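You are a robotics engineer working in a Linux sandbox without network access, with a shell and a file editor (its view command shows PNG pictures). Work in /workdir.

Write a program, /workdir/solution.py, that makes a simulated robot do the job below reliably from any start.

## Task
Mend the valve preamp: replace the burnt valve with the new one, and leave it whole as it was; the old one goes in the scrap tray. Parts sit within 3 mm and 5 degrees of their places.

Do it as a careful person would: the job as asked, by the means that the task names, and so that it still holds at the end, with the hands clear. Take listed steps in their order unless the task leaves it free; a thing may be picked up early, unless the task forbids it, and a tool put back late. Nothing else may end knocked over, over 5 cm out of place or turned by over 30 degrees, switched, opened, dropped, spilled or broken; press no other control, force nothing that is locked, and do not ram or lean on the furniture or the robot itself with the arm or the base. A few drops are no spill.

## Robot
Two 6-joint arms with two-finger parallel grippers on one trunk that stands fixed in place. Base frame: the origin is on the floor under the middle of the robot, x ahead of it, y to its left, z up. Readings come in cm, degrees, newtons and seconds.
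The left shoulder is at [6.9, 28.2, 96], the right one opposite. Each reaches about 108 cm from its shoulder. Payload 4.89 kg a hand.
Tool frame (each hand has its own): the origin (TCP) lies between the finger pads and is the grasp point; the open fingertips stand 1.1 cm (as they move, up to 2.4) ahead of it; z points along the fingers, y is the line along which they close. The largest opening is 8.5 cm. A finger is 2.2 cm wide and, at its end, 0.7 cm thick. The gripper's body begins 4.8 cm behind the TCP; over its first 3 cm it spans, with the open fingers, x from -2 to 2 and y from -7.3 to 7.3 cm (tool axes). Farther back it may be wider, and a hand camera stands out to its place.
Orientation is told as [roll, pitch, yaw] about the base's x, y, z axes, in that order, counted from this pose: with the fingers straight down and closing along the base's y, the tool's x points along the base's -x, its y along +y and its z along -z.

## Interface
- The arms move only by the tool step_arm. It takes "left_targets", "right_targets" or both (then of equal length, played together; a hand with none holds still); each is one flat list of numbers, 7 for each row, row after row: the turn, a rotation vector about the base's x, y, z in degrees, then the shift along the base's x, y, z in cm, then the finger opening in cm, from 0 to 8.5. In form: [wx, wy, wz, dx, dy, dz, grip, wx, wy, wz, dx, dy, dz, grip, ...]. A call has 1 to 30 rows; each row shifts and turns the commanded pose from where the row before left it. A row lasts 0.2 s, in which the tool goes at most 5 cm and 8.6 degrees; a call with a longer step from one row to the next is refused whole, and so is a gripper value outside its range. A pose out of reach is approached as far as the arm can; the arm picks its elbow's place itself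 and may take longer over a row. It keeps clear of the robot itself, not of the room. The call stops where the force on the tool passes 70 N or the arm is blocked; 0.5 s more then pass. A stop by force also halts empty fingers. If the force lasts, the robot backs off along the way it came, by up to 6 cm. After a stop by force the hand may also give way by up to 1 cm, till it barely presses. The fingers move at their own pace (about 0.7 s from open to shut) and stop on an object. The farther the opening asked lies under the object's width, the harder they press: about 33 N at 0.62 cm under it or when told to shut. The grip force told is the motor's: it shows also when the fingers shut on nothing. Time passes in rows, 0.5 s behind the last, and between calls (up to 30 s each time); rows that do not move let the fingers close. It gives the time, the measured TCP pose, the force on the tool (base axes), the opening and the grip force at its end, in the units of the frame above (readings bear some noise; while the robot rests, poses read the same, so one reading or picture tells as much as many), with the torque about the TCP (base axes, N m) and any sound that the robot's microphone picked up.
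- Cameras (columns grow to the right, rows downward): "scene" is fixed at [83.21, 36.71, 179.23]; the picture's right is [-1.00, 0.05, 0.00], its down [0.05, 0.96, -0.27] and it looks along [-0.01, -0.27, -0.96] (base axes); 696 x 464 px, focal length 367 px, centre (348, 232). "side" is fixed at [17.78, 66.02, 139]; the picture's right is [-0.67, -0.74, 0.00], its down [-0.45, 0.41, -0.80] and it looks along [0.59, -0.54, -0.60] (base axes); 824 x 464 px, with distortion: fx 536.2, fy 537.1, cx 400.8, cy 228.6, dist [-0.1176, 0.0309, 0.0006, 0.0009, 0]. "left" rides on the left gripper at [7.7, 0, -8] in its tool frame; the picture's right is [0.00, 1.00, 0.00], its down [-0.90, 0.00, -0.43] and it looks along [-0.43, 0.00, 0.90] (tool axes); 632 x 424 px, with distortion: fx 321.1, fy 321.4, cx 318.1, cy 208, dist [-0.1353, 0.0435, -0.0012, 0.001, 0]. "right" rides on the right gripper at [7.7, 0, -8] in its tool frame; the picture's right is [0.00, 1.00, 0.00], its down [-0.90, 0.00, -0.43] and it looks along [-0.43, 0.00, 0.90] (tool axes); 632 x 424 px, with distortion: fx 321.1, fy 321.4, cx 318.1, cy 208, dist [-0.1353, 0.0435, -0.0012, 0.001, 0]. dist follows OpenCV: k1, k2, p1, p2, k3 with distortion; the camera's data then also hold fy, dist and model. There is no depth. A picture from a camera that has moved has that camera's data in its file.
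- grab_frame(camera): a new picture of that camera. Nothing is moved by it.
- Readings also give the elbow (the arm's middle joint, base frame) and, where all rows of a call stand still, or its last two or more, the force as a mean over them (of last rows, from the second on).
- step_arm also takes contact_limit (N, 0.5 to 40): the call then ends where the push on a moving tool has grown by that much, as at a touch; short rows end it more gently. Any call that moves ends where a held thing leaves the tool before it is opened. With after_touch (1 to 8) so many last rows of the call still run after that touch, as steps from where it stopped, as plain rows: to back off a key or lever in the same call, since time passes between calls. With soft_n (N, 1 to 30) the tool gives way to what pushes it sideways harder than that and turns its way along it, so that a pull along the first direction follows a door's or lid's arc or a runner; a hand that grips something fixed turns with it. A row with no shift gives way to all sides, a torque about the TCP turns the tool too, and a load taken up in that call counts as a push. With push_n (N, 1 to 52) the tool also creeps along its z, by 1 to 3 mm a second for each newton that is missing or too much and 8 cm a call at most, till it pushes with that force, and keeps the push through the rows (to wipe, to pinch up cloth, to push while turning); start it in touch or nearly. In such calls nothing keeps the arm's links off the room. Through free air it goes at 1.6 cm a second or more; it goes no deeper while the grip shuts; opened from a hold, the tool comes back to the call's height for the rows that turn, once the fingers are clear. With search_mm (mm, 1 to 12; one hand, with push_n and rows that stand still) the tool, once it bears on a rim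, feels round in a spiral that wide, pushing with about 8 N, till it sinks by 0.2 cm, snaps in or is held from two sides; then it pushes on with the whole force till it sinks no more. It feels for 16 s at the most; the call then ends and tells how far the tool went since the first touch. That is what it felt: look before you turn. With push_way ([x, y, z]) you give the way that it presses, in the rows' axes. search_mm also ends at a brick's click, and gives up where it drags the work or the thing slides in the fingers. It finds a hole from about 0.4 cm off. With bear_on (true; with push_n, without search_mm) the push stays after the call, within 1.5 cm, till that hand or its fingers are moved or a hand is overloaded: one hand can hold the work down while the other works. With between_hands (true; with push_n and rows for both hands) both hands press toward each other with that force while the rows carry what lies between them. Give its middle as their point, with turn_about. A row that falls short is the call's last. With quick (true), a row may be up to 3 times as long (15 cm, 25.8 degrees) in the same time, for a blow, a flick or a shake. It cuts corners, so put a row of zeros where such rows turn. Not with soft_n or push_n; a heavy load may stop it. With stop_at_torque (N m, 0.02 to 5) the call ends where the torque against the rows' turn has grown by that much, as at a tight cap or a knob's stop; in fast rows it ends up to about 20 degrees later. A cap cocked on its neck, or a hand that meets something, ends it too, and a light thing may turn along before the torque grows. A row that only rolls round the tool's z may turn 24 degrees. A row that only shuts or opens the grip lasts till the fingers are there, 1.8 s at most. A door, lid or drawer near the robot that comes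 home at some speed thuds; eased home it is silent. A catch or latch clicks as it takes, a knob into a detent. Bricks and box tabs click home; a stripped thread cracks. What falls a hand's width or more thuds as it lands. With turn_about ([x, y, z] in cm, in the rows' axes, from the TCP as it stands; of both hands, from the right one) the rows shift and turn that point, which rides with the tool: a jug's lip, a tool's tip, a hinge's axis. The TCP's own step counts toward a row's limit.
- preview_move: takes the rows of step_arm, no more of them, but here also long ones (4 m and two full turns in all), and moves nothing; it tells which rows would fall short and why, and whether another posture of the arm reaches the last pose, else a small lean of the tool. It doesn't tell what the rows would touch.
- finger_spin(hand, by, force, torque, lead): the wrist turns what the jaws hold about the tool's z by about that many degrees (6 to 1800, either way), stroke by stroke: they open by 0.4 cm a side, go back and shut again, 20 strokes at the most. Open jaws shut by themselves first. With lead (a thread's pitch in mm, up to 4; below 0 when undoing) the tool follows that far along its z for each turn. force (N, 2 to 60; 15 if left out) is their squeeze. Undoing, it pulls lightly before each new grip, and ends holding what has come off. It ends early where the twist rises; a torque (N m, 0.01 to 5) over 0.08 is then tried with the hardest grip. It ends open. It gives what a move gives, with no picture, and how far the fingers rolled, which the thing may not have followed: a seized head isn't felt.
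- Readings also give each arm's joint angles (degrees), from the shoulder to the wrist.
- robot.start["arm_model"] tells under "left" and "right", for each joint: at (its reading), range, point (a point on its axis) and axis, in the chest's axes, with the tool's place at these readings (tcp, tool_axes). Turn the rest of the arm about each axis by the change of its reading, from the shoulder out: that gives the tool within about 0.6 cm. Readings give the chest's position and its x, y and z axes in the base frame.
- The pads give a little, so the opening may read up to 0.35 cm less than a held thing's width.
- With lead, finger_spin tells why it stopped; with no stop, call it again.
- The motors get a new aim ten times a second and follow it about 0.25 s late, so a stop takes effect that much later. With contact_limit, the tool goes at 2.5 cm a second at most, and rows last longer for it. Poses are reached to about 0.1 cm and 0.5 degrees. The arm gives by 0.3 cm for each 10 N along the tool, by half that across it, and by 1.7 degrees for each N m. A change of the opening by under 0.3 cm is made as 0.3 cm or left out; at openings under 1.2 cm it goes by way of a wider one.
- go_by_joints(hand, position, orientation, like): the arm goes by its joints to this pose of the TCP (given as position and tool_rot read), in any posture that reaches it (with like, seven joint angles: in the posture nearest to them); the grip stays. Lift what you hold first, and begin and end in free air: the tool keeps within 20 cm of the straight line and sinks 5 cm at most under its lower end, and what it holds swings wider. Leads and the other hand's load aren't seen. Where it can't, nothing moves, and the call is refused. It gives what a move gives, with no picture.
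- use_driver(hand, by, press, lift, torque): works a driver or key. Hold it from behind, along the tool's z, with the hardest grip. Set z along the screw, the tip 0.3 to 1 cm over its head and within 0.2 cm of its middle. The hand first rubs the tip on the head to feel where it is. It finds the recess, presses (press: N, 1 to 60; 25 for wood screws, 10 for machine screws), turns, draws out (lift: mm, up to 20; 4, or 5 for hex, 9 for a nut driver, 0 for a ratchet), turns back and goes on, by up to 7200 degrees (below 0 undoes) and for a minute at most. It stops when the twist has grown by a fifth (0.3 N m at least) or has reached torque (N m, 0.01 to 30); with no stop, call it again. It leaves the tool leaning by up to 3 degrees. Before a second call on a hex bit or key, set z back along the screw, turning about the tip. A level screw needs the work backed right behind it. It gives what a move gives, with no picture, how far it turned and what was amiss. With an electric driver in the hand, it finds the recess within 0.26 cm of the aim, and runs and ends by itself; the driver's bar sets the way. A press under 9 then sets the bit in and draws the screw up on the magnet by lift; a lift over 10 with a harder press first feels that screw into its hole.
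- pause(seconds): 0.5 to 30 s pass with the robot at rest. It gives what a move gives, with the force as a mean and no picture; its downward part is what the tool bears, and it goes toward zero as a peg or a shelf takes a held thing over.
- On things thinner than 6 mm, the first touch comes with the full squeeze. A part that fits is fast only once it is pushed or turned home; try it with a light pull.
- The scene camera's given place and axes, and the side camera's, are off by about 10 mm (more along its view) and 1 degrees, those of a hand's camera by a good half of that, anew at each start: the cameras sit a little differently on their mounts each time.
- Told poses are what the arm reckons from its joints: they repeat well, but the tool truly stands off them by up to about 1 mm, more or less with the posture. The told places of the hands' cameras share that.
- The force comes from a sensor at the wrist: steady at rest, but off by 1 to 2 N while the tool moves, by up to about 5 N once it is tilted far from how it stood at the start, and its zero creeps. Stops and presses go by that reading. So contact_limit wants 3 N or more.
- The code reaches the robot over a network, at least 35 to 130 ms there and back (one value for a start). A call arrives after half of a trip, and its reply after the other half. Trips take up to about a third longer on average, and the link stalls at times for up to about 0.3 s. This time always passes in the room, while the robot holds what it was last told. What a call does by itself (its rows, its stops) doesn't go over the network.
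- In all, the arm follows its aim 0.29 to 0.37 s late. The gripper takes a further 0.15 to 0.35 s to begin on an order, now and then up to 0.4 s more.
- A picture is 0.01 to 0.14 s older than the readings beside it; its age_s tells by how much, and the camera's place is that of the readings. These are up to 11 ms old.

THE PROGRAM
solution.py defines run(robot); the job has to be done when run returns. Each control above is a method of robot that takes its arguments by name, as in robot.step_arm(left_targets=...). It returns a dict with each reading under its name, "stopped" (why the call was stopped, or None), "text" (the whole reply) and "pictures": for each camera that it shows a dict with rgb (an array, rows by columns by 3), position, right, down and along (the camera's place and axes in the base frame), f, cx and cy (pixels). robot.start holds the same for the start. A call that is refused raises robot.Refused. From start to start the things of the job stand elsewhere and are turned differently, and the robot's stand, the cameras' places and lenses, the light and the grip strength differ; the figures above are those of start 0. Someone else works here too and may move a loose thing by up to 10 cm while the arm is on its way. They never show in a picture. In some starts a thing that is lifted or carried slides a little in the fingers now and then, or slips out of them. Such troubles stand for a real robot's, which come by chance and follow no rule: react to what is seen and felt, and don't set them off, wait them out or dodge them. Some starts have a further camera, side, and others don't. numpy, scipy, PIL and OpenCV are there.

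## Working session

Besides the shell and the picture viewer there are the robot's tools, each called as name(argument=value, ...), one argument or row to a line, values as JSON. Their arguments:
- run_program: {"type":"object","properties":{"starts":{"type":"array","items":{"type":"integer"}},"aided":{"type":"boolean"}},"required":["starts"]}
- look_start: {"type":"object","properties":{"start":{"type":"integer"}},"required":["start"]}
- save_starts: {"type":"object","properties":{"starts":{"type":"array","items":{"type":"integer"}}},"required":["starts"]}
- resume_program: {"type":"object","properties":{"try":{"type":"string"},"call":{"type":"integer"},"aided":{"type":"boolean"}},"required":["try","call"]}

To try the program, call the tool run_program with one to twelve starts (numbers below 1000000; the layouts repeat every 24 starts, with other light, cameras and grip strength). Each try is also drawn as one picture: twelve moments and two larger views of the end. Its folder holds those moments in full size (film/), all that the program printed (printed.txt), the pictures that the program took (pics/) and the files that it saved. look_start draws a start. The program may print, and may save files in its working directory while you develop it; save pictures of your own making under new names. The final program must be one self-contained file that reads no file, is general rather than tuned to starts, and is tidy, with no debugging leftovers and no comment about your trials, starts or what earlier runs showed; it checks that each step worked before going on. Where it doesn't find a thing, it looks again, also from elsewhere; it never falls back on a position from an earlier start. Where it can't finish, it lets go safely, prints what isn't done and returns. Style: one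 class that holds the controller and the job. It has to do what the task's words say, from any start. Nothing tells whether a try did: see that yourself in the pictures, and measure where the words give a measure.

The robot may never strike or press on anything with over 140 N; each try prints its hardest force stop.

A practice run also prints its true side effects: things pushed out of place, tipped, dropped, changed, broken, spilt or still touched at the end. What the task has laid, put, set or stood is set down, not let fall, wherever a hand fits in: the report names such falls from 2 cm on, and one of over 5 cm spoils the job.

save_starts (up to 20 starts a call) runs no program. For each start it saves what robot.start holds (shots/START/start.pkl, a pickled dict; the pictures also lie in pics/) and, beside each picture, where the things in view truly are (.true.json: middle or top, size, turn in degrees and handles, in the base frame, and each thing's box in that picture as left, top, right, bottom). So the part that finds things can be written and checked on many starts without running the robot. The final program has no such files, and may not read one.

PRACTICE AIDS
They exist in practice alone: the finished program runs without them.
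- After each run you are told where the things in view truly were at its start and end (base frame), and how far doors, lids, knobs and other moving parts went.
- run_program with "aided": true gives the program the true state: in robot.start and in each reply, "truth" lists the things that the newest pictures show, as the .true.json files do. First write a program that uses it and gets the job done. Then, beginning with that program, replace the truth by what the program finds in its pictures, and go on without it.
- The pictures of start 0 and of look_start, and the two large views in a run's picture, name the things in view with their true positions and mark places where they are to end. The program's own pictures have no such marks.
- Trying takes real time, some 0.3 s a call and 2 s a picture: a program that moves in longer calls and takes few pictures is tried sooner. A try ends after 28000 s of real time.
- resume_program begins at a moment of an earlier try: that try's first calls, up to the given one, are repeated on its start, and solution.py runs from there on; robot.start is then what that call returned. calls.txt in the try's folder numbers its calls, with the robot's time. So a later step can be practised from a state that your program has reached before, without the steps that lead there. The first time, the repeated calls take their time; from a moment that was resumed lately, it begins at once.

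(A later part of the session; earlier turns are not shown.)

```bash
cd /workdir && cat src/30_survey.py src/35_map.py src/40_find.py
```

```text
    # ------------------------------------------------------------------ the survey

    def survey(self):
        """Look at the preamp and the desk round it from several sides with each hand."""
        for hand in HANDS:
            out = unit((self.amp[:3, 3] - self.arms[hand].base) * (1, 1, 0))
            aside = np.cross(out, Z) * self.arms[hand].sense
            middle = carry(self.amp, (0, 0, DECK[2]))
            for shift, sight, spin in ((6 * aside - 3 * out, 0.9 * out, 0), (3 * aside, 0.3 * out + 0.4 * aside, -80),
                                       (8 * aside + 3 * out, 0.3 * out, 0), (6 * aside, 0.2 * out - 0.4 * aside, 80),
                                       (5 * aside, 0 * out, 160), (24 * aside + 2 * out, -0.1 * aside, 80),
                                       (24 * aside - 2 * out, 0.3 * out + 0.2 * aside, 0)):
                self.views.append(self.look(hand, middle + shift, 36, sight - Z, spin * self.arms[hand].sense))

    def finger_outline(self, opening):
        """The light side faces of both fingers, in the tool frame."""
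        tip, pad = self.fingertip(opening), opening / 2
        lines = [((0.1, -0.5), (0.1, -3.4), (-1, 0), 0.38), ((0.62, -0.5), (0.62, -3.4), (1, 0), 0.38),
                 ((0.2, -0.27), (0.52, -0.27), (0, 1), 0.08), ((0.2, -3.69), (0.52, -3.69), (0, -1), 0.08)]
        return np.vstack([edge(*((1.1, side * (pad + y), tip + z) for y, z in ends), (0, side * out, ahead), step=step)
                          for side in (-1, 1) for *ends, (out, ahead), step in lines])

    def centre_camera(self, hand):
        """Shift a hand's camera on its mount till it sees the fingers' faces lighter than what is round them."""
        views, ticks = [view for view in self.views if view.camera == hand], np.arange(-2.4, 2.45, 0.08)
        first, outline = views[0], self.finger_outline(views[0].opening)[::2]
        grey = np.log(np.median([view.rgb for view in views], axis=0).mean(axis=-1) + 8)
        grey, scores = cv2.GaussianBlur(grey, (0, 0), 1.2), []
        shifts = np.stack(np.meshgrid(ticks, ticks, ticks), -1).reshape(len(ticks), -1, 1, 3)
        sides = [carry(first.tool, outline[:, :3] + by * outline[:, 6:9]) for by in (-0.08, 0.08)]
        for layer in shifts @ first.told[:3, :3].T:
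            inside, outside = (self.sample(grey, self.project(first, side - layer, first.told)) for side in sides)
            scores.append(np.clip(inside - outside, -0.3, 0.3).sum(axis=1))
        self.mount[hand] = np.append(shifts.reshape(-1, 3)[np.argmax(scores)], np.zeros(3))

    def match_fingers(self):
        """The fingers' edges in the survey, as fit takes them."""
        contours = [(view, *self.contour(view, self.finger_outline(view.opening), view.tool)) for view in self.views]
        return [(view, False, points, *self.match_edges(view, points, along, 0, 4)) for view, points, along in contours]

    def calibrate(self):
        """Measure the preamp's pose, and how the hands' cameras sit, from its edges and the fingers'."""
        sharp = SimpleNamespace(outline=preamp_outline(SOCKETS), size=DECK, round=False)
        rough = SimpleNamespace(outline=np.vstack([sharp.outline, rectangle(SOCKETS[1] + CAGE[2] * Z, CAGE)]),
                                size=DECK, round=False)
        for hand in HANDS:
            self.centre_camera(hand)
        for thing, rounds in ((rough, ((56, 6), (24, 5), (10, 4))), (sharp, ((4, 3), (0, 2), (0, 1.5)))):
            hiding = preamp_solids(self.amp) + [box(self.amp @ frame(SOCKETS[1]), CAGE - (0, 0, 1.3))]
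            self.amp, share = self.fit(self.views, thing, self.amp, (2, 2, 1, 0, 0, 3), rounds, hiding,
                                       self.match_fingers())
        self.desk = self.amp[2, 3]
        return share

    def find_preamp(self):
        """Spot the preamp in the scene camera's picture, then measure it with the hands' cameras."""
        view = self.view_of("scene", self.robot.start["pictures"]["scene"])
        for _ in range(3):
            self.amp, self.views = self.spot_preamp(view)[1], []
            self.survey()
            if self.calibrate() > 0.8 or self.calibrate() > 0.6:
                self.fixed = preamp_solids(self.amp)
                self.give_seat(self.cage, SOCKETS[1])
                return
            self.mount = {camera: np.zeros(6) for camera in self.mount}
            self.desk = USUAL_DESK_HEIGHT
            for hand in HANDS:
                self.stand_aside(hand)
            view = self.snap("scene")
        raise RuntimeError("the preamp was not found")

    def give_seat(self, part, place):
        part.seat, part.seated = frame(place), True
        part.pose = self.amp @ part.seat

    def check_preamp(self, view):
        """Measure the preamp anew from where the hand stands, which takes out the arm's own small errors."""
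        shielded = [at for i, at in enumerate(SOCKETS) if i != self.socket or self.shield.seated]
        thing = SimpleNamespace(outline=preamp_outline(shielded), size=DECK, round=False)
        hiding = self.solids([self.cage] if self.cage.seated else [])
        if self.cage.seated:
            hiding.append(box(self.cage.pose, CAGE - (0, 0, 1.3)))
        if self.hold is not None:
            hiding.append(self.shape(self.hold.part, view.tool @ np.linalg.inv(self.hold.pose)))
        pose, share = self.fit([view], thing, self.amp, (0.3, 0.3, 0, 0, 0, 0.3), ((0, 4), (0, 2.5), (0, 2)), hiding)
        if share > 0.5:
            self.amp = pose
            for part in self.parts:
                if part.seated:
                    part.pose = pose @ part.seat
        return share

    def find_burnt(self):
        """The burnt valve shows a brown top through its shield, the sound ones a silver top."""
        tops = carry(self.amp, SOCKETS + (VALVE_SEAT + 5.7) * Z)
        spots = tops[:, None] + np.vstack([arc(0 * Z, radius, 16)[:, :3] for radius in (0.15, 0.3, 0.45)])
        brown = np.zeros(len(SOCKETS))
        for distance in (28, 22, 34):
            view = self.look(self.nearer(tops[1]), tops[1], distance)
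            self.check_preamp(view)
            red, _, blue = np.moveaxis(self.sample(view.rgb, self.project(view, spots)), -1, 0)
            brown += np.median(np.log((red + 6) / (blue + 6)), axis=1)
            if np.diff(np.sort(brown))[-1] > 0.2:
                self.socket = int(np.argmax(brown))
                self.fixed = preamp_solids(self.amp, self.socket)
                self.give_seat(self.shield, SOCKETS[self.socket])
                self.give_seat(self.burnt, SOCKETS[self.socket] + VALVE_SEAT * Z)
                self.new.seat = self.burnt.seat
                return
        raise RuntimeError("no valve looks burnt")

    def nearer(self, point):
        if self.hold is not None:
            return self.hold.hand
        return min(HANDS, key=lambda hand: np.linalg.norm(self.arms[hand].base - point))

    # ------------------------------------------------------------------ the map of the desk

    def tint(self, view):
        """For each pixel, how far its brightness and its hue are from those of the desk's top."""
        logs = np.log(cv2.medianBlur(cv2.GaussianBlur(view.rgb, (0, 0), 0.8), 5) + 6)
        around = self.ground(self.amp[:3, 3], 45, 0.7, self.desk).reshape(-1, 3)
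        around = around[self.in_sight(view, around, self.solids())]
        if self.map is None:
            around = around[np.argsort(distance_to(box(self.amp, DECK), around))[:1500]]
        else:
            around = around[self.look_up(self.map.bare, around) > 0.99]
        change = logs - np.median(self.sample(logs, self.project(view, np.vstack([around, self.amp[:3, 3]]))), axis=0)
        grey = change.mean(axis=-1)
        return np.dstack([grey, np.linalg.norm(change - grey[..., None], axis=-1)])

    def look_up(self, layer, points):
        return self.sample(layer, (points[..., 1::-1] - self.map.cells[0, 0, 1::-1]) / MAP_STEP)

    def draw_map(self):
        """Mark where the survey saw the desk's top bare, and carve out what may stand on the rest."""
        self.map = None
        cells = self.ground(self.amp[:3, 3], 48, MAP_STEP, self.desk)
        seen = np.array([self.in_sight(view, cells, self.solids()) for view in self.views])
        tints = np.array([self.sample(self.tint(view), self.project(view, cells)) for view in self.views])
        like = seen & (tints[..., 1] < 0.055) & (tints[..., 0] < 0.4) & (tints[..., 0] > -0.55)
        bare = ndimage.binary_opening(like.sum(axis=0) >= np.maximum(0.55 * seen.sum(axis=0), 2), np.ones((5, 5)))
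        labels = ndimage.label(bare)[0]
        sizes = np.bincount(labels.ravel()) * MAP_STEP ** 2
        bare &= np.isin(labels, labels[(distance_to(box(self.amp, DECK), cells) < 6) & (sizes[labels] > 40)])
        if not bare.any():
            raise RuntimeError("the desk's top cannot be made out")
        back = cells @ self.amp[:3, 0]
        counts, bins = np.histogram(back[bare], np.arange(back.min(), back.max(), 0.6))
        ledge = back - bins[np.argmax(counts > 0.4 * counts.max())]
        self.map = SimpleNamespace(cells=cells, ledge=ledge, bare=np.float32(bare & (ledge > 0.5)),
                                   through=np.zeros((len(MAP_LEVELS) - 1,) + bare.shape, bool),
                                   empty=(ledge < 0.5) | (distance_to(box(self.amp, DECK), cells) < 0.8))
        self.carve(self.views)

    def carve(self, views):
        """Clear the space through which the views see the desk's top."""
        grid = self.map
        top = cv2.dilate(grid.bare, np.ones((13, 13)))
        for view in views:
            grey, hue = np.moveaxis(self.tint(view), -1, 0)
            other = cv2.morphologyEx(np.uint8((hue > 0.11) | (grey > 0.5) | (grey < -0.9)), cv2.MORPH_OPEN, np.ones((2, 2)))
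            clear = 1 - cv2.morphologyEx(np.float32(other), cv2.MORPH_CLOSE, np.ones((7, 7)))
            eye = self.eye(view)[:3, 3]
            for through, level in zip(grid.through, MAP_LEVELS):
                doubtful = ~through & ~grid.empty
                points = grid.cells[doubtful] + level * Z
                behind = eye + (points - eye) * (eye[2] - self.desk) / max(eye[2] - self.desk - level, 0.1)
                seen = self.sample(clear, self.project(view, points)) * self.look_up(top, behind) > 0.5
                seen[seen] = self.in_sight(view, behind[seen], self.solids())
                through[doubtful] = seen
        height = np.append(0, MAP_LEVELS[1:])[np.cumprod(~grid.through, axis=0).sum(axis=0)] * ~grid.empty
        grid.height = np.maximum(height, TALLEST * ndimage.binary_closing(height > 15, np.ones((15, 15))))
        self.update_map()

    def update_map(self):
        """Leave the parts to their own shapes, and tell for each level how far off the nearest thing is."""
        grid = self.map
        for part in self.parts:
            if part.pose is not None:
                apart = distance_to(self.shape(part), grid.cells + (self.middle(part)[2] - self.desk) * Z)
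                grid.empty |= (apart < (0.25 if part.round else 0.7)) | (apart < 1.3) & (grid.height < 1.3)
        grid.height = grid.height * ~grid.empty
        grid.apart = [MAP_STEP * (cv2.distanceTransform(np.uint8(grid.height < level), cv2.DIST_L2, 5).clip(0.5, 200) - 0.5)
                      for level in MAP_LEVELS[1:]]

    def clutter_distance(self, points):
        """Distance of points from what the map shows; before there is one, from all that might be."""
        high = points[..., 2] - self.desk
        if self.map is None:
            return high - TALLEST
        gap = np.full(high.shape, np.inf)
        for apart, level in zip(self.map.apart, MAP_LEVELS[1:]):
            gap = np.minimum(gap, np.hypot(self.look_up(apart, points), np.maximum(high - level, 0)))
        return gap

    # ------------------------------------------------------------------ finding the parts

    def support(self, spots):
        """Spots on the desk, raised to the deck or the tray's floor where these lie over them."""
        level = np.where(distance_to(box(self.amp, DECK), spots + Z) < 0, DECK[2], 0.0)
        if self.tray.pose is not None:
            level[distance_to(self.shape(self.tray), spots + Z) < 0] = TRAY_FLOOR
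        return spots + level[..., None] * Z

    @staticmethod
    def resting(part, spots, headings, tilt=0):
        """Poses of a part that stands, leans or lies with its middle over each spot, turned each way."""
        axes = turn(Z, np.asarray(headings, float)) @ turn(Y, tilt)
        foot = np.abs(turn(Y, tilt)[2]) @ part.size / 2 * Z - part.size[2] / 2 * axes[..., 2]
        return frame(spots[:, None] + foot, axes).reshape(-1, 4, 4)

    @staticmethod
    def middle(part, pose=None):
        pose = part.pose if pose is None else pose
        return pose[..., :3, 3] + part.size[2] / 2 * pose[..., :3, 2]

    def sharpen(self, views, part, pose, spans, step, twist, axes=np.eye(3)):
        """The best pose, and its score, on a grid that spans so far along and about the axes."""
        ticks = [size * np.arange(-(span // size), span // size + 1) for span, size in zip(spans, [step] * 3 + [twist] * 3)]
        changes, pivot = np.array(list(product(*ticks))), frame(self.middle(part, pose), axes)
        moves = frame(changes[:, :3], Rotation.from_rotvec(changes[:, 3:], degrees=True).as_matrix())
        poses = pivot @ moves @ np.linalg.inv(pivot) @ pose
        scores = self.scores(views, part, poses, 0.4 * step)
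        return poses[np.argmax(scores)], scores.max()

    def candidates(self, views, part, poses, count):
        """The likeliest few of the poses, each at a place of its own and made more exact."""
        scores, found = self.scores(views, part, poses, 0.2), []
        for _ in range(count):
            best = poses[np.argmax(scores)]
            scores[np.linalg.norm(self.middle(part, poses) - self.middle(part, best), axis=1) < 2] = -1
            found.append(self.sharpen(views, part, best, (0.5, 0.5, 0, 0, 0, 9), 0.15, 3))
        return sorted(found, key=lambda entry: -entry[1])

    def red_patch(self, views):
        """The tray's likely pose: it is the widest red patch on the desk."""
        cells = self.map.cells[::2, ::2]
        seen = np.array([self.in_sight(view, cells + Z) for view in views])
        red, green, _ = np.moveaxis([self.sample(view.rgb, self.project(view, cells + Z)) for view in views], -1, 0)
        share = np.sum(seen * (red > 1.8 * green + 10), axis=0) / np.maximum(seen.sum(axis=0), len(views) / 3)
        share = ndimage.uniform_filter(share, 15)
        spots = self.ground(cells[np.unravel_index(np.argmax(share), share.shape)], 2.5, 0.5, self.desk)
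        poses = self.resting(self.tray, spots.reshape(-1, 3), range(0, 180, 6))
        return self.candidates(views, self.tray, poses, 1)

    def pale_bars(self, views):
        """Poses at which a valve may lie: where the views show a pale bar with a bright end on the desk."""
        cells = self.map.cells + VALVE[0] / 2 * Z
        seen = np.array([self.in_sight(view, cells, self.solids([self.new])) for view in views])
        grey, hue = np.moveaxis([self.sample(self.tint(view), self.project(view, cells)) for view in views], -1, 0)
        pale = np.sum(seen * np.clip(grey / 0.8, 0, 1) * np.clip(2.4 - 10 * hue, 0, 1), axis=0) / np.maximum(seen.sum(axis=0), 1)
        patch, headings, scores = self.ground((0, 0), 4.5, MAP_STEP, 0), range(0, 360, 10), []
        for way in headings:
            along, across, _ = np.moveaxis(patch @ turn(Z, way), -1, 0)
            apart = np.hypot(np.maximum(np.abs(along) - 2, 0), across)
            dome, body, around = (cv2.filter2D(pale, -1, area / area.sum()) for area in (
                np.hypot(along - 1.9, across) < 0.8, (np.abs(across) < 0.55) & (np.abs(along + 1) < 1.8), np.abs(apart - 1.7) < 0.4))
            scores.append(np.minimum(dome - 1.5 * around, 2.5 * (body - around)) + 0.5 * (dome - 1.5 * around))
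        best = np.max(scores, axis=0) * (ndimage.uniform_filter(self.map.bare, 27) > 0.2)
        best -= 0.05 * np.maximum(distance_to(box(self.amp, DECK), cells) - 18, 0)
        best -= sum(0.3 * (ndimage.maximum_filter(self.map.height, size) > 13) for size in (17, 27))
        found = []
        for _ in range(5):
            cell = np.unravel_index(np.argmax(best), best.shape)
            pose = self.resting(self.new, self.map.cells[cell][None], [headings[np.argmax(scores, axis=0)[cell]]], 90)[0]
            pose, score = self.sharpen(views, self.new, pose, (0.65, 0.65, 0, 0, 0, 16), 0.15, 4)
            found.append((pose, best[cell] + 2 * score))
            best[np.linalg.norm(cells - cells[cell], axis=-1) < 4] = -1
        return sorted(found, key=lambda entry: -entry[1])[:3]

    def outlines_near(self, views, part, reach):
        """Likely poses of a part that has fallen or been moved: at its seat, or in free room near where it last was."""
        spots = self.support(self.ground(self.middle(part, part.last), reach, 0.5, self.desk).reshape(-1, 3))
        spots, found = spots[self.gaps(spots + 1.1 * Z) > 0.2], []
        if part.round:
            manners = (0, [0]), (90, range(0, 360, 15))
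        else:
            ways = heading(part.last[:3, 1]) - 90 + np.arange(-60, 61, 6)
            manners = [(0, ways)] + [(tilt, ways[5:-5]) for tilt in (48, -48, 70, -70, 90, -90)]
        core = np.unique(list(product((-1, 1), repeat=3)) * np.maximum(part.size / 2 - 1.45, 0), axis=0)
        for tilt, ways in manners:
            poses = [self.resting(part, spots, [way], tilt) for way in ways]
            poses = np.concatenate([at[self.gaps(carry(at, core + part.size[2] / 2 * Z)).min(axis=1) > 0.2] for at in poses])
            found += self.candidates(views, part, poses, 1 + part.round) if len(poses) else []
        if part.seat is not None:
            found += self.candidates(views, part, shifted(self.amp @ part.seat, np.outer(np.arange(0, 2, 0.15), Z)), 1)
        return sorted(found, key=lambda entry: -entry[1])[:4]

    def guesses(self, views, part, reach):
        found = self.red_patch(views) if part is self.tray else self.pale_bars(views) if part is self.new else []
        if part.last is not None and part is not self.tray:
            near = self.outlines_near(views, part, reach)
            found = near[:1] + found[:2] + near[1:]
        return [pose for pose, _ in found]

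    def measure(self, views, part, pose):
        """A part's pose from close views, its score, and whether it rests askew."""
        hiding, rounds = self.solids([part]), ((0, 4), (0, 2.5), (0, 2))
        swing = 8 if not part.round else 180 if is_lying(pose) else 0
        pose, _ = self.sharpen(views, part, pose, (1.5, 1.5, 0, 0, 0, swing), 0.375, 8)
        free, score = self.sharpen(views, part, shifted(pose, 0.4 * Z), (0.4, 0.4, 0.61, 12, 12, 6), 0.2, 6)
        free, _ = self.fit(views, part, free, (0.5, 0.5, 0.5, 8, 8, 0 if part.round else 8), rounds, hiding, axes=free[:3, :3])
        lying, middle = part.round and is_lying(free), self.middle(part, free)
        spot = self.support(np.array([[*middle[:2], self.desk]]))
        level = self.resting(part, spot, [heading(free[:3, 2 if lying else 0])], 90 * lying)[0]
        if angle_between(level[:3, 2], free[:3, 2]) > 7 or abs(self.middle(part, level)[2] - middle[2]) > 0.5:
            return free, score, True
        return self.fit(views, part, level, (0.5, 0.5, 0, 0, 0, 8 * bool(swing)), rounds, hiding)[0], score, False

    def examine(self, part, guesses):
        """Look closely, from two sides, at each guessed pose till the part is found; whether it was."""
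        while guesses:
            part.pose = guesses[0]
            middle = self.middle(part)
            hand = self.nearer(middle)
            way = part.pose[:3, 2] if is_lying(part.pose) else np.cross(middle - self.arms[hand].base, Z)
            try:
                views = [self.look(hand, middle, 11 + part.size.max(), side * unit(way * (1, 1, 0)) - Z)
                         for side in (0.45, -0.45)]
            finally:
                part.pose = None
            here = np.linalg.norm(self.middle(part, np.array(guesses)) - middle, axis=1) < 3.5
            pose, score, askew = max((self.measure(views, part, guess) for guess in compress(guesses, here)),
                                     key=lambda entry: entry[1])
            if score > MATCH:
                part.pose, part.askew = pose, askew
                self.views += views
                self.carve(views)
                return True
            guesses = list(compress(guesses, ~here))
        return False

    def find(self, part):
        """Find a part: in the survey if it was never seen, else round its last place, and then farther afield."""
        part.pose, part.seated = None, False
        if part.last is None and self.examine(part, self.guesses(self.views, part, 0)):
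            return
        middle = self.amp[:3, 3] if part.last is None else np.array([*self.middle(part, part.last)[:2], self.desk + 3])
        for reach, distance, way in ((12, 29, Y), (16, 34, X), (24, 42, Y)):
            views = [self.look(self.nearer(middle), middle, distance, side * way - Z) for side in (0.35, 0, -0.35)]
            if self.examine(part, self.guesses(views, part, reach)):
                return
        raise RuntimeError(f"the {part.name} was not found")

    def confirm(self, part, view):
        """Check in one more picture that a part is still at its pose, and take up a small difference."""
        if part.seated:
            self.check_preamp(view)
            return
        swing = 6 * (not part.round or is_lying(part.pose))
        pose, score = self.sharpen([view], part, part.pose, (1.5, 1.5, 0, 0, 0, swing), 0.12, 2)
        if score < 0.85 * MATCH:
            part.last, part.pose = part.pose, None
            raise RuntimeError(f"the {part.name} is not where it was")
        part.pose = self.fit([view], part, pose, (0.3, 0.3, 0, 0, 0, swing), ((0, 3), (0, 2)), self.solids([part]))[0]
```

```bash
cd /workdir && cat src/50_plan.py src/60_hand.py
```

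```text
    # ------------------------------------------------------------------ choosing grasps and places

    def grips(self, part):
        """Ways to hold a part, cheapest first: the tool's pose in its frame, the width held, the opening to come with."""
        radius, length, ways = part.size[0] / 2, part.size[2], []
        for tilt, side in product((0, 10, 20, 30, 45, 60, 70, 80, 90, 100, 110, 120, 135), (1, -1)):
            if not part.round and tilt > 30 or tilt == 0 and side < 0:
                continue
            # On a round part the pads reach past its axis as far as the desk allows when it lies, or a little less.
            sine, cosine = np.sin(np.radians(tilt)), abs(np.cos(np.radians(tilt)))
            for spin, offset, short in product((0,) if part.round else (90, 270),
                                               (0, 0.7, -0.7, 1.4, -1.4, -2.0) if tilt >= 60 else (0,),
                                               (0, 0.25, 0.5) if 45 < tilt < 135 else (0,)):
                depth = (radius - 0.25 - short - 1.1 * cosine) / sine if part.round and tilt >= 30 else 0.0
                axes = turn(Z, spin) @ turn(Y, side * tilt) @ TOOL_DOWN
                point = (length / 2 + offset) * Z + (depth - self.fingertip(2 * radius)) * axes[:, 2]
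                ways.append((frame(point, axes), 2 * radius, abs(offset) + 4 * short + tilt / 200))
        for side, offset, short in product((1, -1), (0, 0.6, -0.6), (0, 0.35)) if part.lies else ():
            point = (radius - 0.25 - short - self.fingertip(length), offset, length / 2)
            ways.append((frame(point, np.stack([side * Y, side * Z, X], -1)), length, 6 + abs(offset) + 2 * short))
        grips = [SimpleNamespace(part=part, pose=pose, width=width, opening=width + play, pinch=False,
                                 cost=cost + extra + 2.5 * self.end_on(part, pose))
                 for pose, width, cost in ways for play, extra in ((1.6, 0.0), (0.8, 1.6))]
        return sorted(grips + self.pinches() * (part is self.cage), key=lambda grip: grip.cost)

    def pinches(self):
        """Grips for a cage that has tipped over: on its end plate, with one finger in the wide gap next to it."""
        poses = [frame((0, CAGE[1] / 2 + 0.1, CAGE[2]), turn(Y, tilt) @ turn(Z, spin) @ TOOL_DOWN)
                 @ frame((1.7 - self.fingertip(0)) * Z) for tilt, spin in product(range(-40, 41, 20), (0, 180))]
        return [SimpleNamespace(part=self.cage, pose=pose, width=0.3, opening=1.3, pinch=True, cost=9.0) for pose in poses]

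    @staticmethod
    def end_on(part, pose):
        """Whether the hand's camera would see no more than the dome of a valve that is held so."""
        return part.lies and angle_between((pose @ CAMERA)[:3, 3] - part.size[2] / 2 * Z, Z) < 30

    @staticmethod
    def spins(part, poses):
        """For each pose of a part, all that are the same to it."""
        if not part.round:
            return poses[:, None]
        return facing(poses, poses[:, :3, 3] + (0.01, 0, 1))[:, None] @ frame(axes=turn(Z, np.arange(0, 360, 7.5)))

    def tool_poses(self, hand, grip, poses, rise):
        """For each pose of a part, the tool poses that hold it so, and how awkward it is to rise from each."""
        tools = self.spins(grip.part, poses) @ grip.pose
        tilt, slope = angle_between(tools[..., :3, 2], -Z), np.abs(angle_between(tools[..., :3, 1], Z) - 90)
        usable = (tilt < 80) & (slope < 25)
        costs = np.where(usable, (tilt / 45) ** 2 + slope / 8, np.inf)
        joints, room = self.joints_for(hand, tools[usable])
        room = np.minimum(room, self.joints_for(hand, shifted(tools[usable], rise * Z))[1])
        costs[usable] += np.where(room > 0, np.maximum(15 - room, 0) / 10 + np.abs(joints[:, 5]) / 400, np.inf)
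        for failed in self.failed:
            costs += 3 * (np.abs(tools - failed).max(axis=(-2, -1)) < 0.6)
        return tools, costs

    def tightness(self, hand, grip, tools):
        """The cost of how near the hand comes to other things, open or shut, at each tool pose."""
        gap = np.minimum(*(self.clearance(hand, tools, at, [grip.part]) for at in (grip.opening, grip.width)))
        return np.where(gap > 0.15, np.interp(gap, (0.15, 0.45, 1), (3.5, 1.1, 0)), np.inf)

    def easiest(self, hand, grip, poses, costs, rise, like=None):
        """The cost, and the tool pose, of the easiest way to hold the part at one of the poses.

        With like, a tool pose that was chosen before, that one is kept if it still serves."""
        tools, awkward = self.tool_poses(hand, grip, poses, rise)
        tools, costs = tools.reshape(-1, 4, 4), np.ravel(awkward + np.asarray(costs)[:, None])
        if like is not None:
            costs += 5 * np.abs(tools - like).max(axis=(1, 2))
        order = np.argsort(costs)[:min(240, np.isfinite(costs).sum())]
        for first in range(0, len(order), 60):
            batch = order[first:first + 60]
            total = costs[batch] + self.tightness(hand, grip, tools[batch])
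            if np.isfinite(total.min()):
                return total.min(), tools[batch[np.argmin(total)]]
        return np.inf, None

    def choose_grip(self, part, places, rise):
        """The hand and grip that take the part most easily from where it is to one of its places, or None."""
        best, least, (goals, costs) = None, np.inf, places(part)
        for grip, hand in product(self.grips(part), HANDS):
            if grip.cost + np.min(costs) > least:
                break
            cost, take = self.easiest(hand, grip, part.pose[None], [grip.cost], max(HOVER, part.lift))
            if cost + np.min(costs) < least:
                cost += self.easiest(hand, grip, goals, costs, rise)[0]
                if cost < least:
                    best, least = SimpleNamespace(**vars(grip), hand=hand, take=take, effort=cost), cost
        return best

    def seating_costs(self, part, poses):
        """How hard it would be to take a lying part from each of the poses straight to its seat."""
        least = np.full(len(poses), 10.0)
        for grip, hand in product([grip for grip in self.grips(part) if 0.2 < grip.cost < 0.33], HANDS):
            tools, costs = self.tool_poses(hand, grip, poses, HOVER)
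            tools, costs = tools[np.arange(len(poses)), np.argmin(costs, axis=1)], costs.min(axis=1)
            costs += grip.cost + self.easiest(hand, grip, *self.seat_place(part), part.lift)[0]
            better = costs < least
            least[better] = np.minimum(least[better], costs[better] + self.tightness(hand, grip, tools[better]))
        return least

    def parking(self, part):
        """Poses on bare desk, clear of the work and of the desk's edge, at which a part can be put by; and their costs.

        What is laid down is laid so that it can go from there to its seat."""
        cells, lying = self.map.cells, part.lies or part.round and is_lying(part.last if part.pose is None else part.pose)
        inland = MAP_STEP * cv2.distanceTransform(np.uint8(self.map.bare), cv2.DIST_L2, 5)
        room = np.float32(self.gaps(cells + Z, [part]))
        crowding = np.maximum(4 - inland, 0) + np.maximum(7 - room, 0) * 0.4
        crowding += 0.8 * np.maximum(part.size[2] - self.map.ledge, 0)
        for other in (self.new, self.tray):
            if other is not part and other.pose is not None and not other.seated:
                crowding += np.maximum(12 - distance_to(self.shape(other), cells + Z), 0) * (0.3 if other.round else 0.1)
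        crowding += 0.06 * np.linalg.norm(cells - carry(self.amp, (-12, 0, 0)), axis=-1)
        crowding = np.float32(np.where((inland > 1.9) & (room > 3.2), crowding, 1000))
        step = 7 if lying else 3
        spots = cells[::step, ::step][crowding[::step, ::step] < 1000]
        ways = heading(self.amp[:3, 0]) + np.arange(0, 360, 20 if lying else 360 if part.round else 15)
        poses, balls = self.resting(part, spots, ways, 90 * lying), self.body(part)
        costs = self.look_up(crowding, carry(poses, balls if lying else balls[balls[:, 2] < 1.1])).max(axis=1)
        order = np.argsort(costs)[:min(1500 if lying else 500, np.sum(costs < 100))]
        if len(order) == 0:
            raise RuntimeError(f"there is no room on the desk for the {part.name}")
        poses, costs = poses[order], costs[order] - costs.min()
        return poses, costs + self.seating_costs(part, poses) if lying else costs

    def tray_places(self, part):
        """Poses in which a valve lies in the tray, and their costs."""
        spots = carry(self.tray.pose, self.ground((0, 0), 1.2, 1.2, TRAY_FLOOR).reshape(-1, 3))
        poses = self.resting(part, spots, heading(self.tray.pose[:3, 0]) + np.arange(0, 360, 15), 90)
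        ends = carry(np.linalg.inv(self.tray.pose) @ poses, self.body(part))[..., :2]
        margin = (TRAY[:2] / 2 - np.abs(ends)).min(axis=(1, 2))
        return poses[margin > 2.2], 0.5 * (3.5 - margin[margin > 2.2])

    def seat_place(self, part):
        return (self.amp @ part.seat)[None], np.zeros(1)

    # ------------------------------------------------------------------ handling

    def pick(self, grip):
        """Look once more, take hold of the part and lift it clear."""
        hand, part, planned = grip.hand, grip.part, grip.part.pose
        self.stand_aside(HANDS[hand == "left"])
        self.set_opening(hand, OPEN)
        self.go_over(hand, grip.take, HOVER)
        self.confirm(part, self.snap(hand))
        take, rise = part.pose @ np.linalg.inv(planned) @ grip.take, part.lift if self.over_seat(part) else 3.0
        if np.linalg.norm(take[:3, 3] - grip.take[:3, 3]) > 0.6:
            raise RuntimeError("it has moved")
        self.set_opening(hand, grip.opening)
        way = -take[:3, 2] if grip.pinch else Z
        self.follow(hand, [shifted(take, (HOVER - 1.5) * way)])
        blocked = self.lower(hand, take[2, 3], 6, way) > take[2, 3] + 0.3
        if not blocked:
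            self.follow(hand, [take])
            self.set_opening(hand, 0)
        part.last, part.pose, part.seated = part.pose, None, False
        if blocked or abs(self.width(hand) - grip.width) > 0.45:
            self.set_opening(hand, grip.opening)
            self.follow(hand, [shifted(take, HOVER * way)], pace=3.0)
            self.failed.append(take)
            raise RuntimeError("the fingers did not get round it")
        self.hold = grip
        self.rise(hand, 1.0, pace=0.5)
        self.rise(hand, rise - 1.0, pace=2.0)

    def go_over(self, hand, pose, rise):
        """Travel to a point over a chosen tool pose; if there is no way, that pose is shunned from then on."""
        try:
            self.travel(hand, shifted(pose, rise * Z))
        except RuntimeError:
            self.failed.append(pose)
            raise

    def over_seat(self, part):
        return np.linalg.norm(self.middle(part)[:2] - (self.amp @ part.seat)[:2, 3]) < 3

    def held_pose(self):
        return self.tool(self.hold.hand) @ np.linalg.inv(self.hold.pose)

    def lose_hold(self):
        self.hold.part.last, self.hold = self.held_pose(), None

    def let_go(self, rise):
        """Open the fingers a little and rise off the part, which stays as it is."""
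        grip = self.hold
        grip.part.pose = self.held_pose()
        self.lose_hold()
        self.set_opening(grip.hand, grip.opening)
        self.rise(grip.hand, rise, pace=2.0)

    def check_hold(self, view):
        """See whether the part has slid between the pads, a little any way or far down, and reckon with that."""
        grip, part, axes = self.hold, self.hold.part, view.tool[:3, :3]
        if self.end_on(part, grip.pose):
            return
        expected = view.tool @ np.linalg.inv(grip.pose)
        blur = 0.31 if part.lies else 0.21
        seen, kept = self.sharpen([view], part, expected, (blur, 0.11, blur, 0, 0, 0), 0.1, 2, axes)
        downs = unit(np.linspace(-grip.take[2, :3], -axes[2], 7) * (1, 0, 1))
        far = (np.arange(1, 3.7, 0.1)[:, None, None] * downs).reshape(-1, 1, 3) + np.outer((-0.1, 0, 0.1), X)
        slides = np.vstack([self.ground((0, 0), 1, 0.1, 0).reshape(-1, 3)[:, (0, 2, 1)], far.reshape(-1, 3)])
        poses = shifted(expected, (slides + Y * (axes[:, 1] @ (seen - expected)[:3, 3])) @ axes.T)
        scores = self.scores([view], part, poses, 0.05) - 0.02 * np.linalg.norm(slides, axis=-1)
        slid, score = self.sharpen([view], part, poses[np.argmax(scores)], (0.11, 0.11, 0.11, 0, 0, 0), 0.1, 2, axes)
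        if score > kept + 0.1:
            grip.pose = np.linalg.inv(slid) @ view.tool

    def place_for(self, places, rise, like=None):
        """The tool pose for the easiest of the places; a little over it if the fingers would touch first."""
        grip = self.hold
        poses, costs = places(grip.part)
        for over in (0, 0.5, 1.0):
            give = self.easiest(grip.hand, grip, shifted(poses, over * Z), costs, rise, like)[1]
            if give is not None:
                return shifted(give, -over * Z)
        raise RuntimeError("it cannot be brought there as it is held")

    def bring_over(self, places, rise, check):
        """Carry the held part over the easiest of its places and look; the tool pose that puts it there."""
        hand, give = self.hold.hand, self.place_for(places, rise)
        for _ in range(3):
            self.go_over(hand, give, rise)
            view = self.snap(hand)
            self.check_hold(view)
            check(view)
            planned, give = give, self.place_for(places, rise, give)
            if np.linalg.norm(give[:3, 3] - planned[:3, 3]) < 0.5 and np.abs(give - planned)[:3, :3].max() < 0.03:
                self.follow(hand, [shifted(give, rise * Z)])
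                return give
        raise RuntimeError("it does not keep still in the fingers")

    def put_down(self, places, check=lambda view: None):
        """Lower the held part till the desk or the tray bears it, and let go."""
        hand, part = self.hold.hand, self.hold.part
        give = self.bring_over(places, 4.0, check)
        early = self.lower(hand, give[2, 3] - 3.0, 3.5) - give[2, 3]
        if early > 1.0:
            # Either something lies there or the part hangs lower than was thought: allow for both.
            self.map.bare[np.linalg.norm(self.map.cells - self.middle(part, self.held_pose()), axis=-1) < 6] = 0
            self.hold.pose = self.hold.pose @ frame(early * give[2, :3])
            self.rise(hand, 4.0)
            raise RuntimeError("it met something before it was down")
        planned = give @ np.linalg.inv(self.hold.pose)
        self.let_go(HOVER)
        part.pose, part.askew = planned, False

    def put_by(self, part):
        """Put the held part on bare desk and see that it stays there."""
        hand = self.hold.hand
        self.put_down(self.parking)
        self.set_opening(hand, OPEN)
        self.confirm(part, self.snap(hand))

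    def put_in_tray(self, part):
        hand = self.hold.hand
        self.put_down(self.tray_places, self.check_tray)
        self.set_opening(hand, OPEN)
        self.confirm(part, self.snap(hand))

    def check_tray(self, view):
        try:
            self.confirm(self.tray, view)
        except RuntimeError:
            self.find(self.tray)

    def put_in_seat(self, part):
        """Lower the held part into its seat, let go and push it home."""
        hand, self.heard = self.hold.hand, ""
        give = self.bring_over(self.seat_place, part.lift, self.check_preamp)
        rest = give[2, 3] + part.loose
        if part is self.new:
            # The pins go in by only half a centimetre, so the socket's rim is touched first, for its height.
            beside = shifted(give, 0.55 * give[:3, 1])
            self.follow(hand, [shifted(beside, 1.6 * Z)])
            rest = self.lower(hand, rest - 0.5, 4) - SOCKET_DEPTH
            self.follow(hand, [shifted(at, (rest + 1.0 - give[2, 3]) * Z) for at in (beside, give)])
        if not self.feel_in(hand, rest):
            self.rise(hand, part.lift, pace=1.0)
            raise RuntimeError("it does not find its way in")
        offset = (self.tool(hand)[:3, 3] - give[:3, 3]) * (1, 1, 0)
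        self.let_go(HOVER)
        self.give_seat(part, part.seat[:3, 3])
        if "snap" not in self.heard:
            self.press(hand, part, offset)

    def feel_in(self, hand, rest):
        """Lower the tool to the height at which its part rests in the seat, feeling round where it meets a rim."""
        for _ in range(5):
            proud = self.lower(hand, rest - 0.7, 5) - rest
            if proud < 0.2:
                return True
            start = self.tool(hand)
            self.send(hand, [np.zeros(6)] * 2, push_n=10, search_mm=5, push_way=[0, 0, -1])
            went = (self.tool(hand) - start)[:3, 3]
            snug = "held from two sides" in self.reply["text"] and np.linalg.norm(went) < 0.12
            if "snap" in self.heard or snug and proud < 1:
                return True
            if went[2] > -0.15:
                self.follow(hand, [shifted(at, 0.3 * Z) for at in (self.tool(hand), shifted(start, -0.12 * unit(went)))])
        return False

    def press(self, hand, part, offset):
        """Push on the part's top with the fingertips, harder and harder, till it snaps home."""
        top = carry(part.pose, part.size[2] * Z) + offset
        tools = []
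        for tilt, spin in product((0, 6, -6, 12, -12, 20, -20), range(0, 360, 15) if part.round else (90, 270)):
            axes = part.pose[:3, :3] @ turn(Z, spin) @ turn(Y, tilt) @ TOOL_DOWN
            lowest = -1.1 * np.sign(tilt and axes[2, 0]) * bool(part.press)
            tools.append(frame(top - axes @ (lowest, 0, self.fingertip(part.press)), axes))
        tools = np.array(tools)
        joints, room = self.joints_for(hand, shifted(tools, 2 * Z))
        free = (room > 0) & (self.clearance(hand, tools, part.press, [part, self.new]) > 0.5)
        if not free.any():
            raise RuntimeError("its top is out of reach")
        cost = angle_between(tools[:, :3, 2], -Z) + np.abs(joints[:, 5] - self.joints_for(hand, self.tool(hand))[0][5]) / 100
        touch = tools[np.argmin(np.where(free, cost, np.inf))]
        self.set_opening(hand, part.press)
        self.travel(hand, shifted(touch, 2.5 * Z))
        idle = self.force(hand)[2]
        proud = self.lower(hand, touch[2, 3] - 0.7, 4) - touch[2, 3]
        for _ in range(20):
            if abs(proud) > 0.5 or "snap" in self.heard or self.force(hand)[2] - idle > HARDEST_PUSH:
                break
            self.send(hand, [(0, 0, 0, 0, 0, -0.2)])
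        self.follow(hand, [shifted(touch, 3 * Z)], pace=1.0)
        if "snap" not in self.heard:
            part.pose, part.seated = shifted(part.pose, max(proud, 0) * Z), False
            raise RuntimeError("it does not snap home")

    def plan_move(self, part, places, rise):
        """The grip to take a part with, and whether it goes straight to its place, not by way of the desk."""
        to_seat = angle_between(part.pose[:3, 2], Z) > 20 and places == self.seat_place
        direct = None if to_seat and part.askew else self.choose_grip(part, places, rise)
        if direct is None or to_seat and direct.effort > 4:
            relay = self.choose_grip(part, self.parking, 4.0)
            if relay is not None and (direct is None or relay.effort + 1 < direct.effort):
                return relay, False
        if direct is None:
            part.last, part.pose, part.seated = part.pose, None, False
            raise RuntimeError("no hand can get at it")
        return direct, True

    def move_part(self, part, places, finish, rise, arrived):
        """Take a part to one of its places. Where that goes wrong, find it again or take hold anew."""
        for _ in range(TRIES):
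            try:
                if self.hold is not None:
                    self.put_by(part)
                if part.pose is None:
                    self.find(part)
                if arrived(part):
                    return
                grip, direct = self.plan_move(part, places, rise)
                self.pick(grip)
                if direct:
                    finish(part)
                    return
                self.put_by(part)
            except RuntimeError as trouble:
                print(f"{part.name}: {trouble}")
        raise RuntimeError(f"the {part.name} could not be moved to its place")

    # ------------------------------------------------------------------ the job

    def look_round(self):
        self.find_preamp()
        self.draw_map()
        self.find(self.tray)
        self.find(self.new)
        self.draw_map()

    def off_preamp(self, part):
        balls = carry(part.pose, self.body(part))
        return distance_to(box(self.amp, DECK + (0, 0, 20)), balls).min() > 2.5 and not self.in_tray(part)

    def in_tray(self, part):
        return distance_to(self.shape(self.tray), self.middle(part)) < 0

    def take_off(self, part):
        self.move_part(part, self.parking, self.put_by, 4.0, self.off_preamp)

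    def scrap(self, part):
        self.move_part(part, self.tray_places, self.put_in_tray, 4.0, self.in_tray)

    def put_on(self, part):
        self.move_part(part, self.seat_place, self.put_in_seat, part.lift, lambda part: part.seated)

    def run(self):
        steps = [("look at the work", self.look_round),
                 ("take off the cage", lambda: self.take_off(self.cage)),
                 ("find the burnt valve", self.find_burnt),
                 ("take off its shield", lambda: self.take_off(self.shield)),
                 ("put the burnt valve in the scrap tray", lambda: self.scrap(self.burnt)),
                 ("plug in the new valve", lambda: self.put_on(self.new)),
                 ("put the shield back", lambda: self.put_on(self.shield)),
                 ("put the cage back", lambda: self.put_on(self.cage))]
        try:
            while steps:
                steps[0][1]()
                steps.pop(0)
            print("The preamp is mended.")
        except (RuntimeError, self.robot.Refused) as trouble:
            print(f"Stopped, because {trouble}. Not done: {'; '.join(name for name, _ in steps)}.")
        self.clear_hands()

    def clear_hands(self):
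        """Set down what is still held, and take both arms out of the way."""
        with suppress(RuntimeError):
            if self.hold is not None:
                self.put_down(self.parking)
        with suppress(RuntimeError):
            if self.hold is not None:
                self.lower(self.hold.hand, self.desk, 3.5)
                self.let_go(HOVER)
        for hand in HANDS:
            with suppress(RuntimeError):
                self.stand_aside(hand)


def run(robot):
    ValveJob(robot).run()
```

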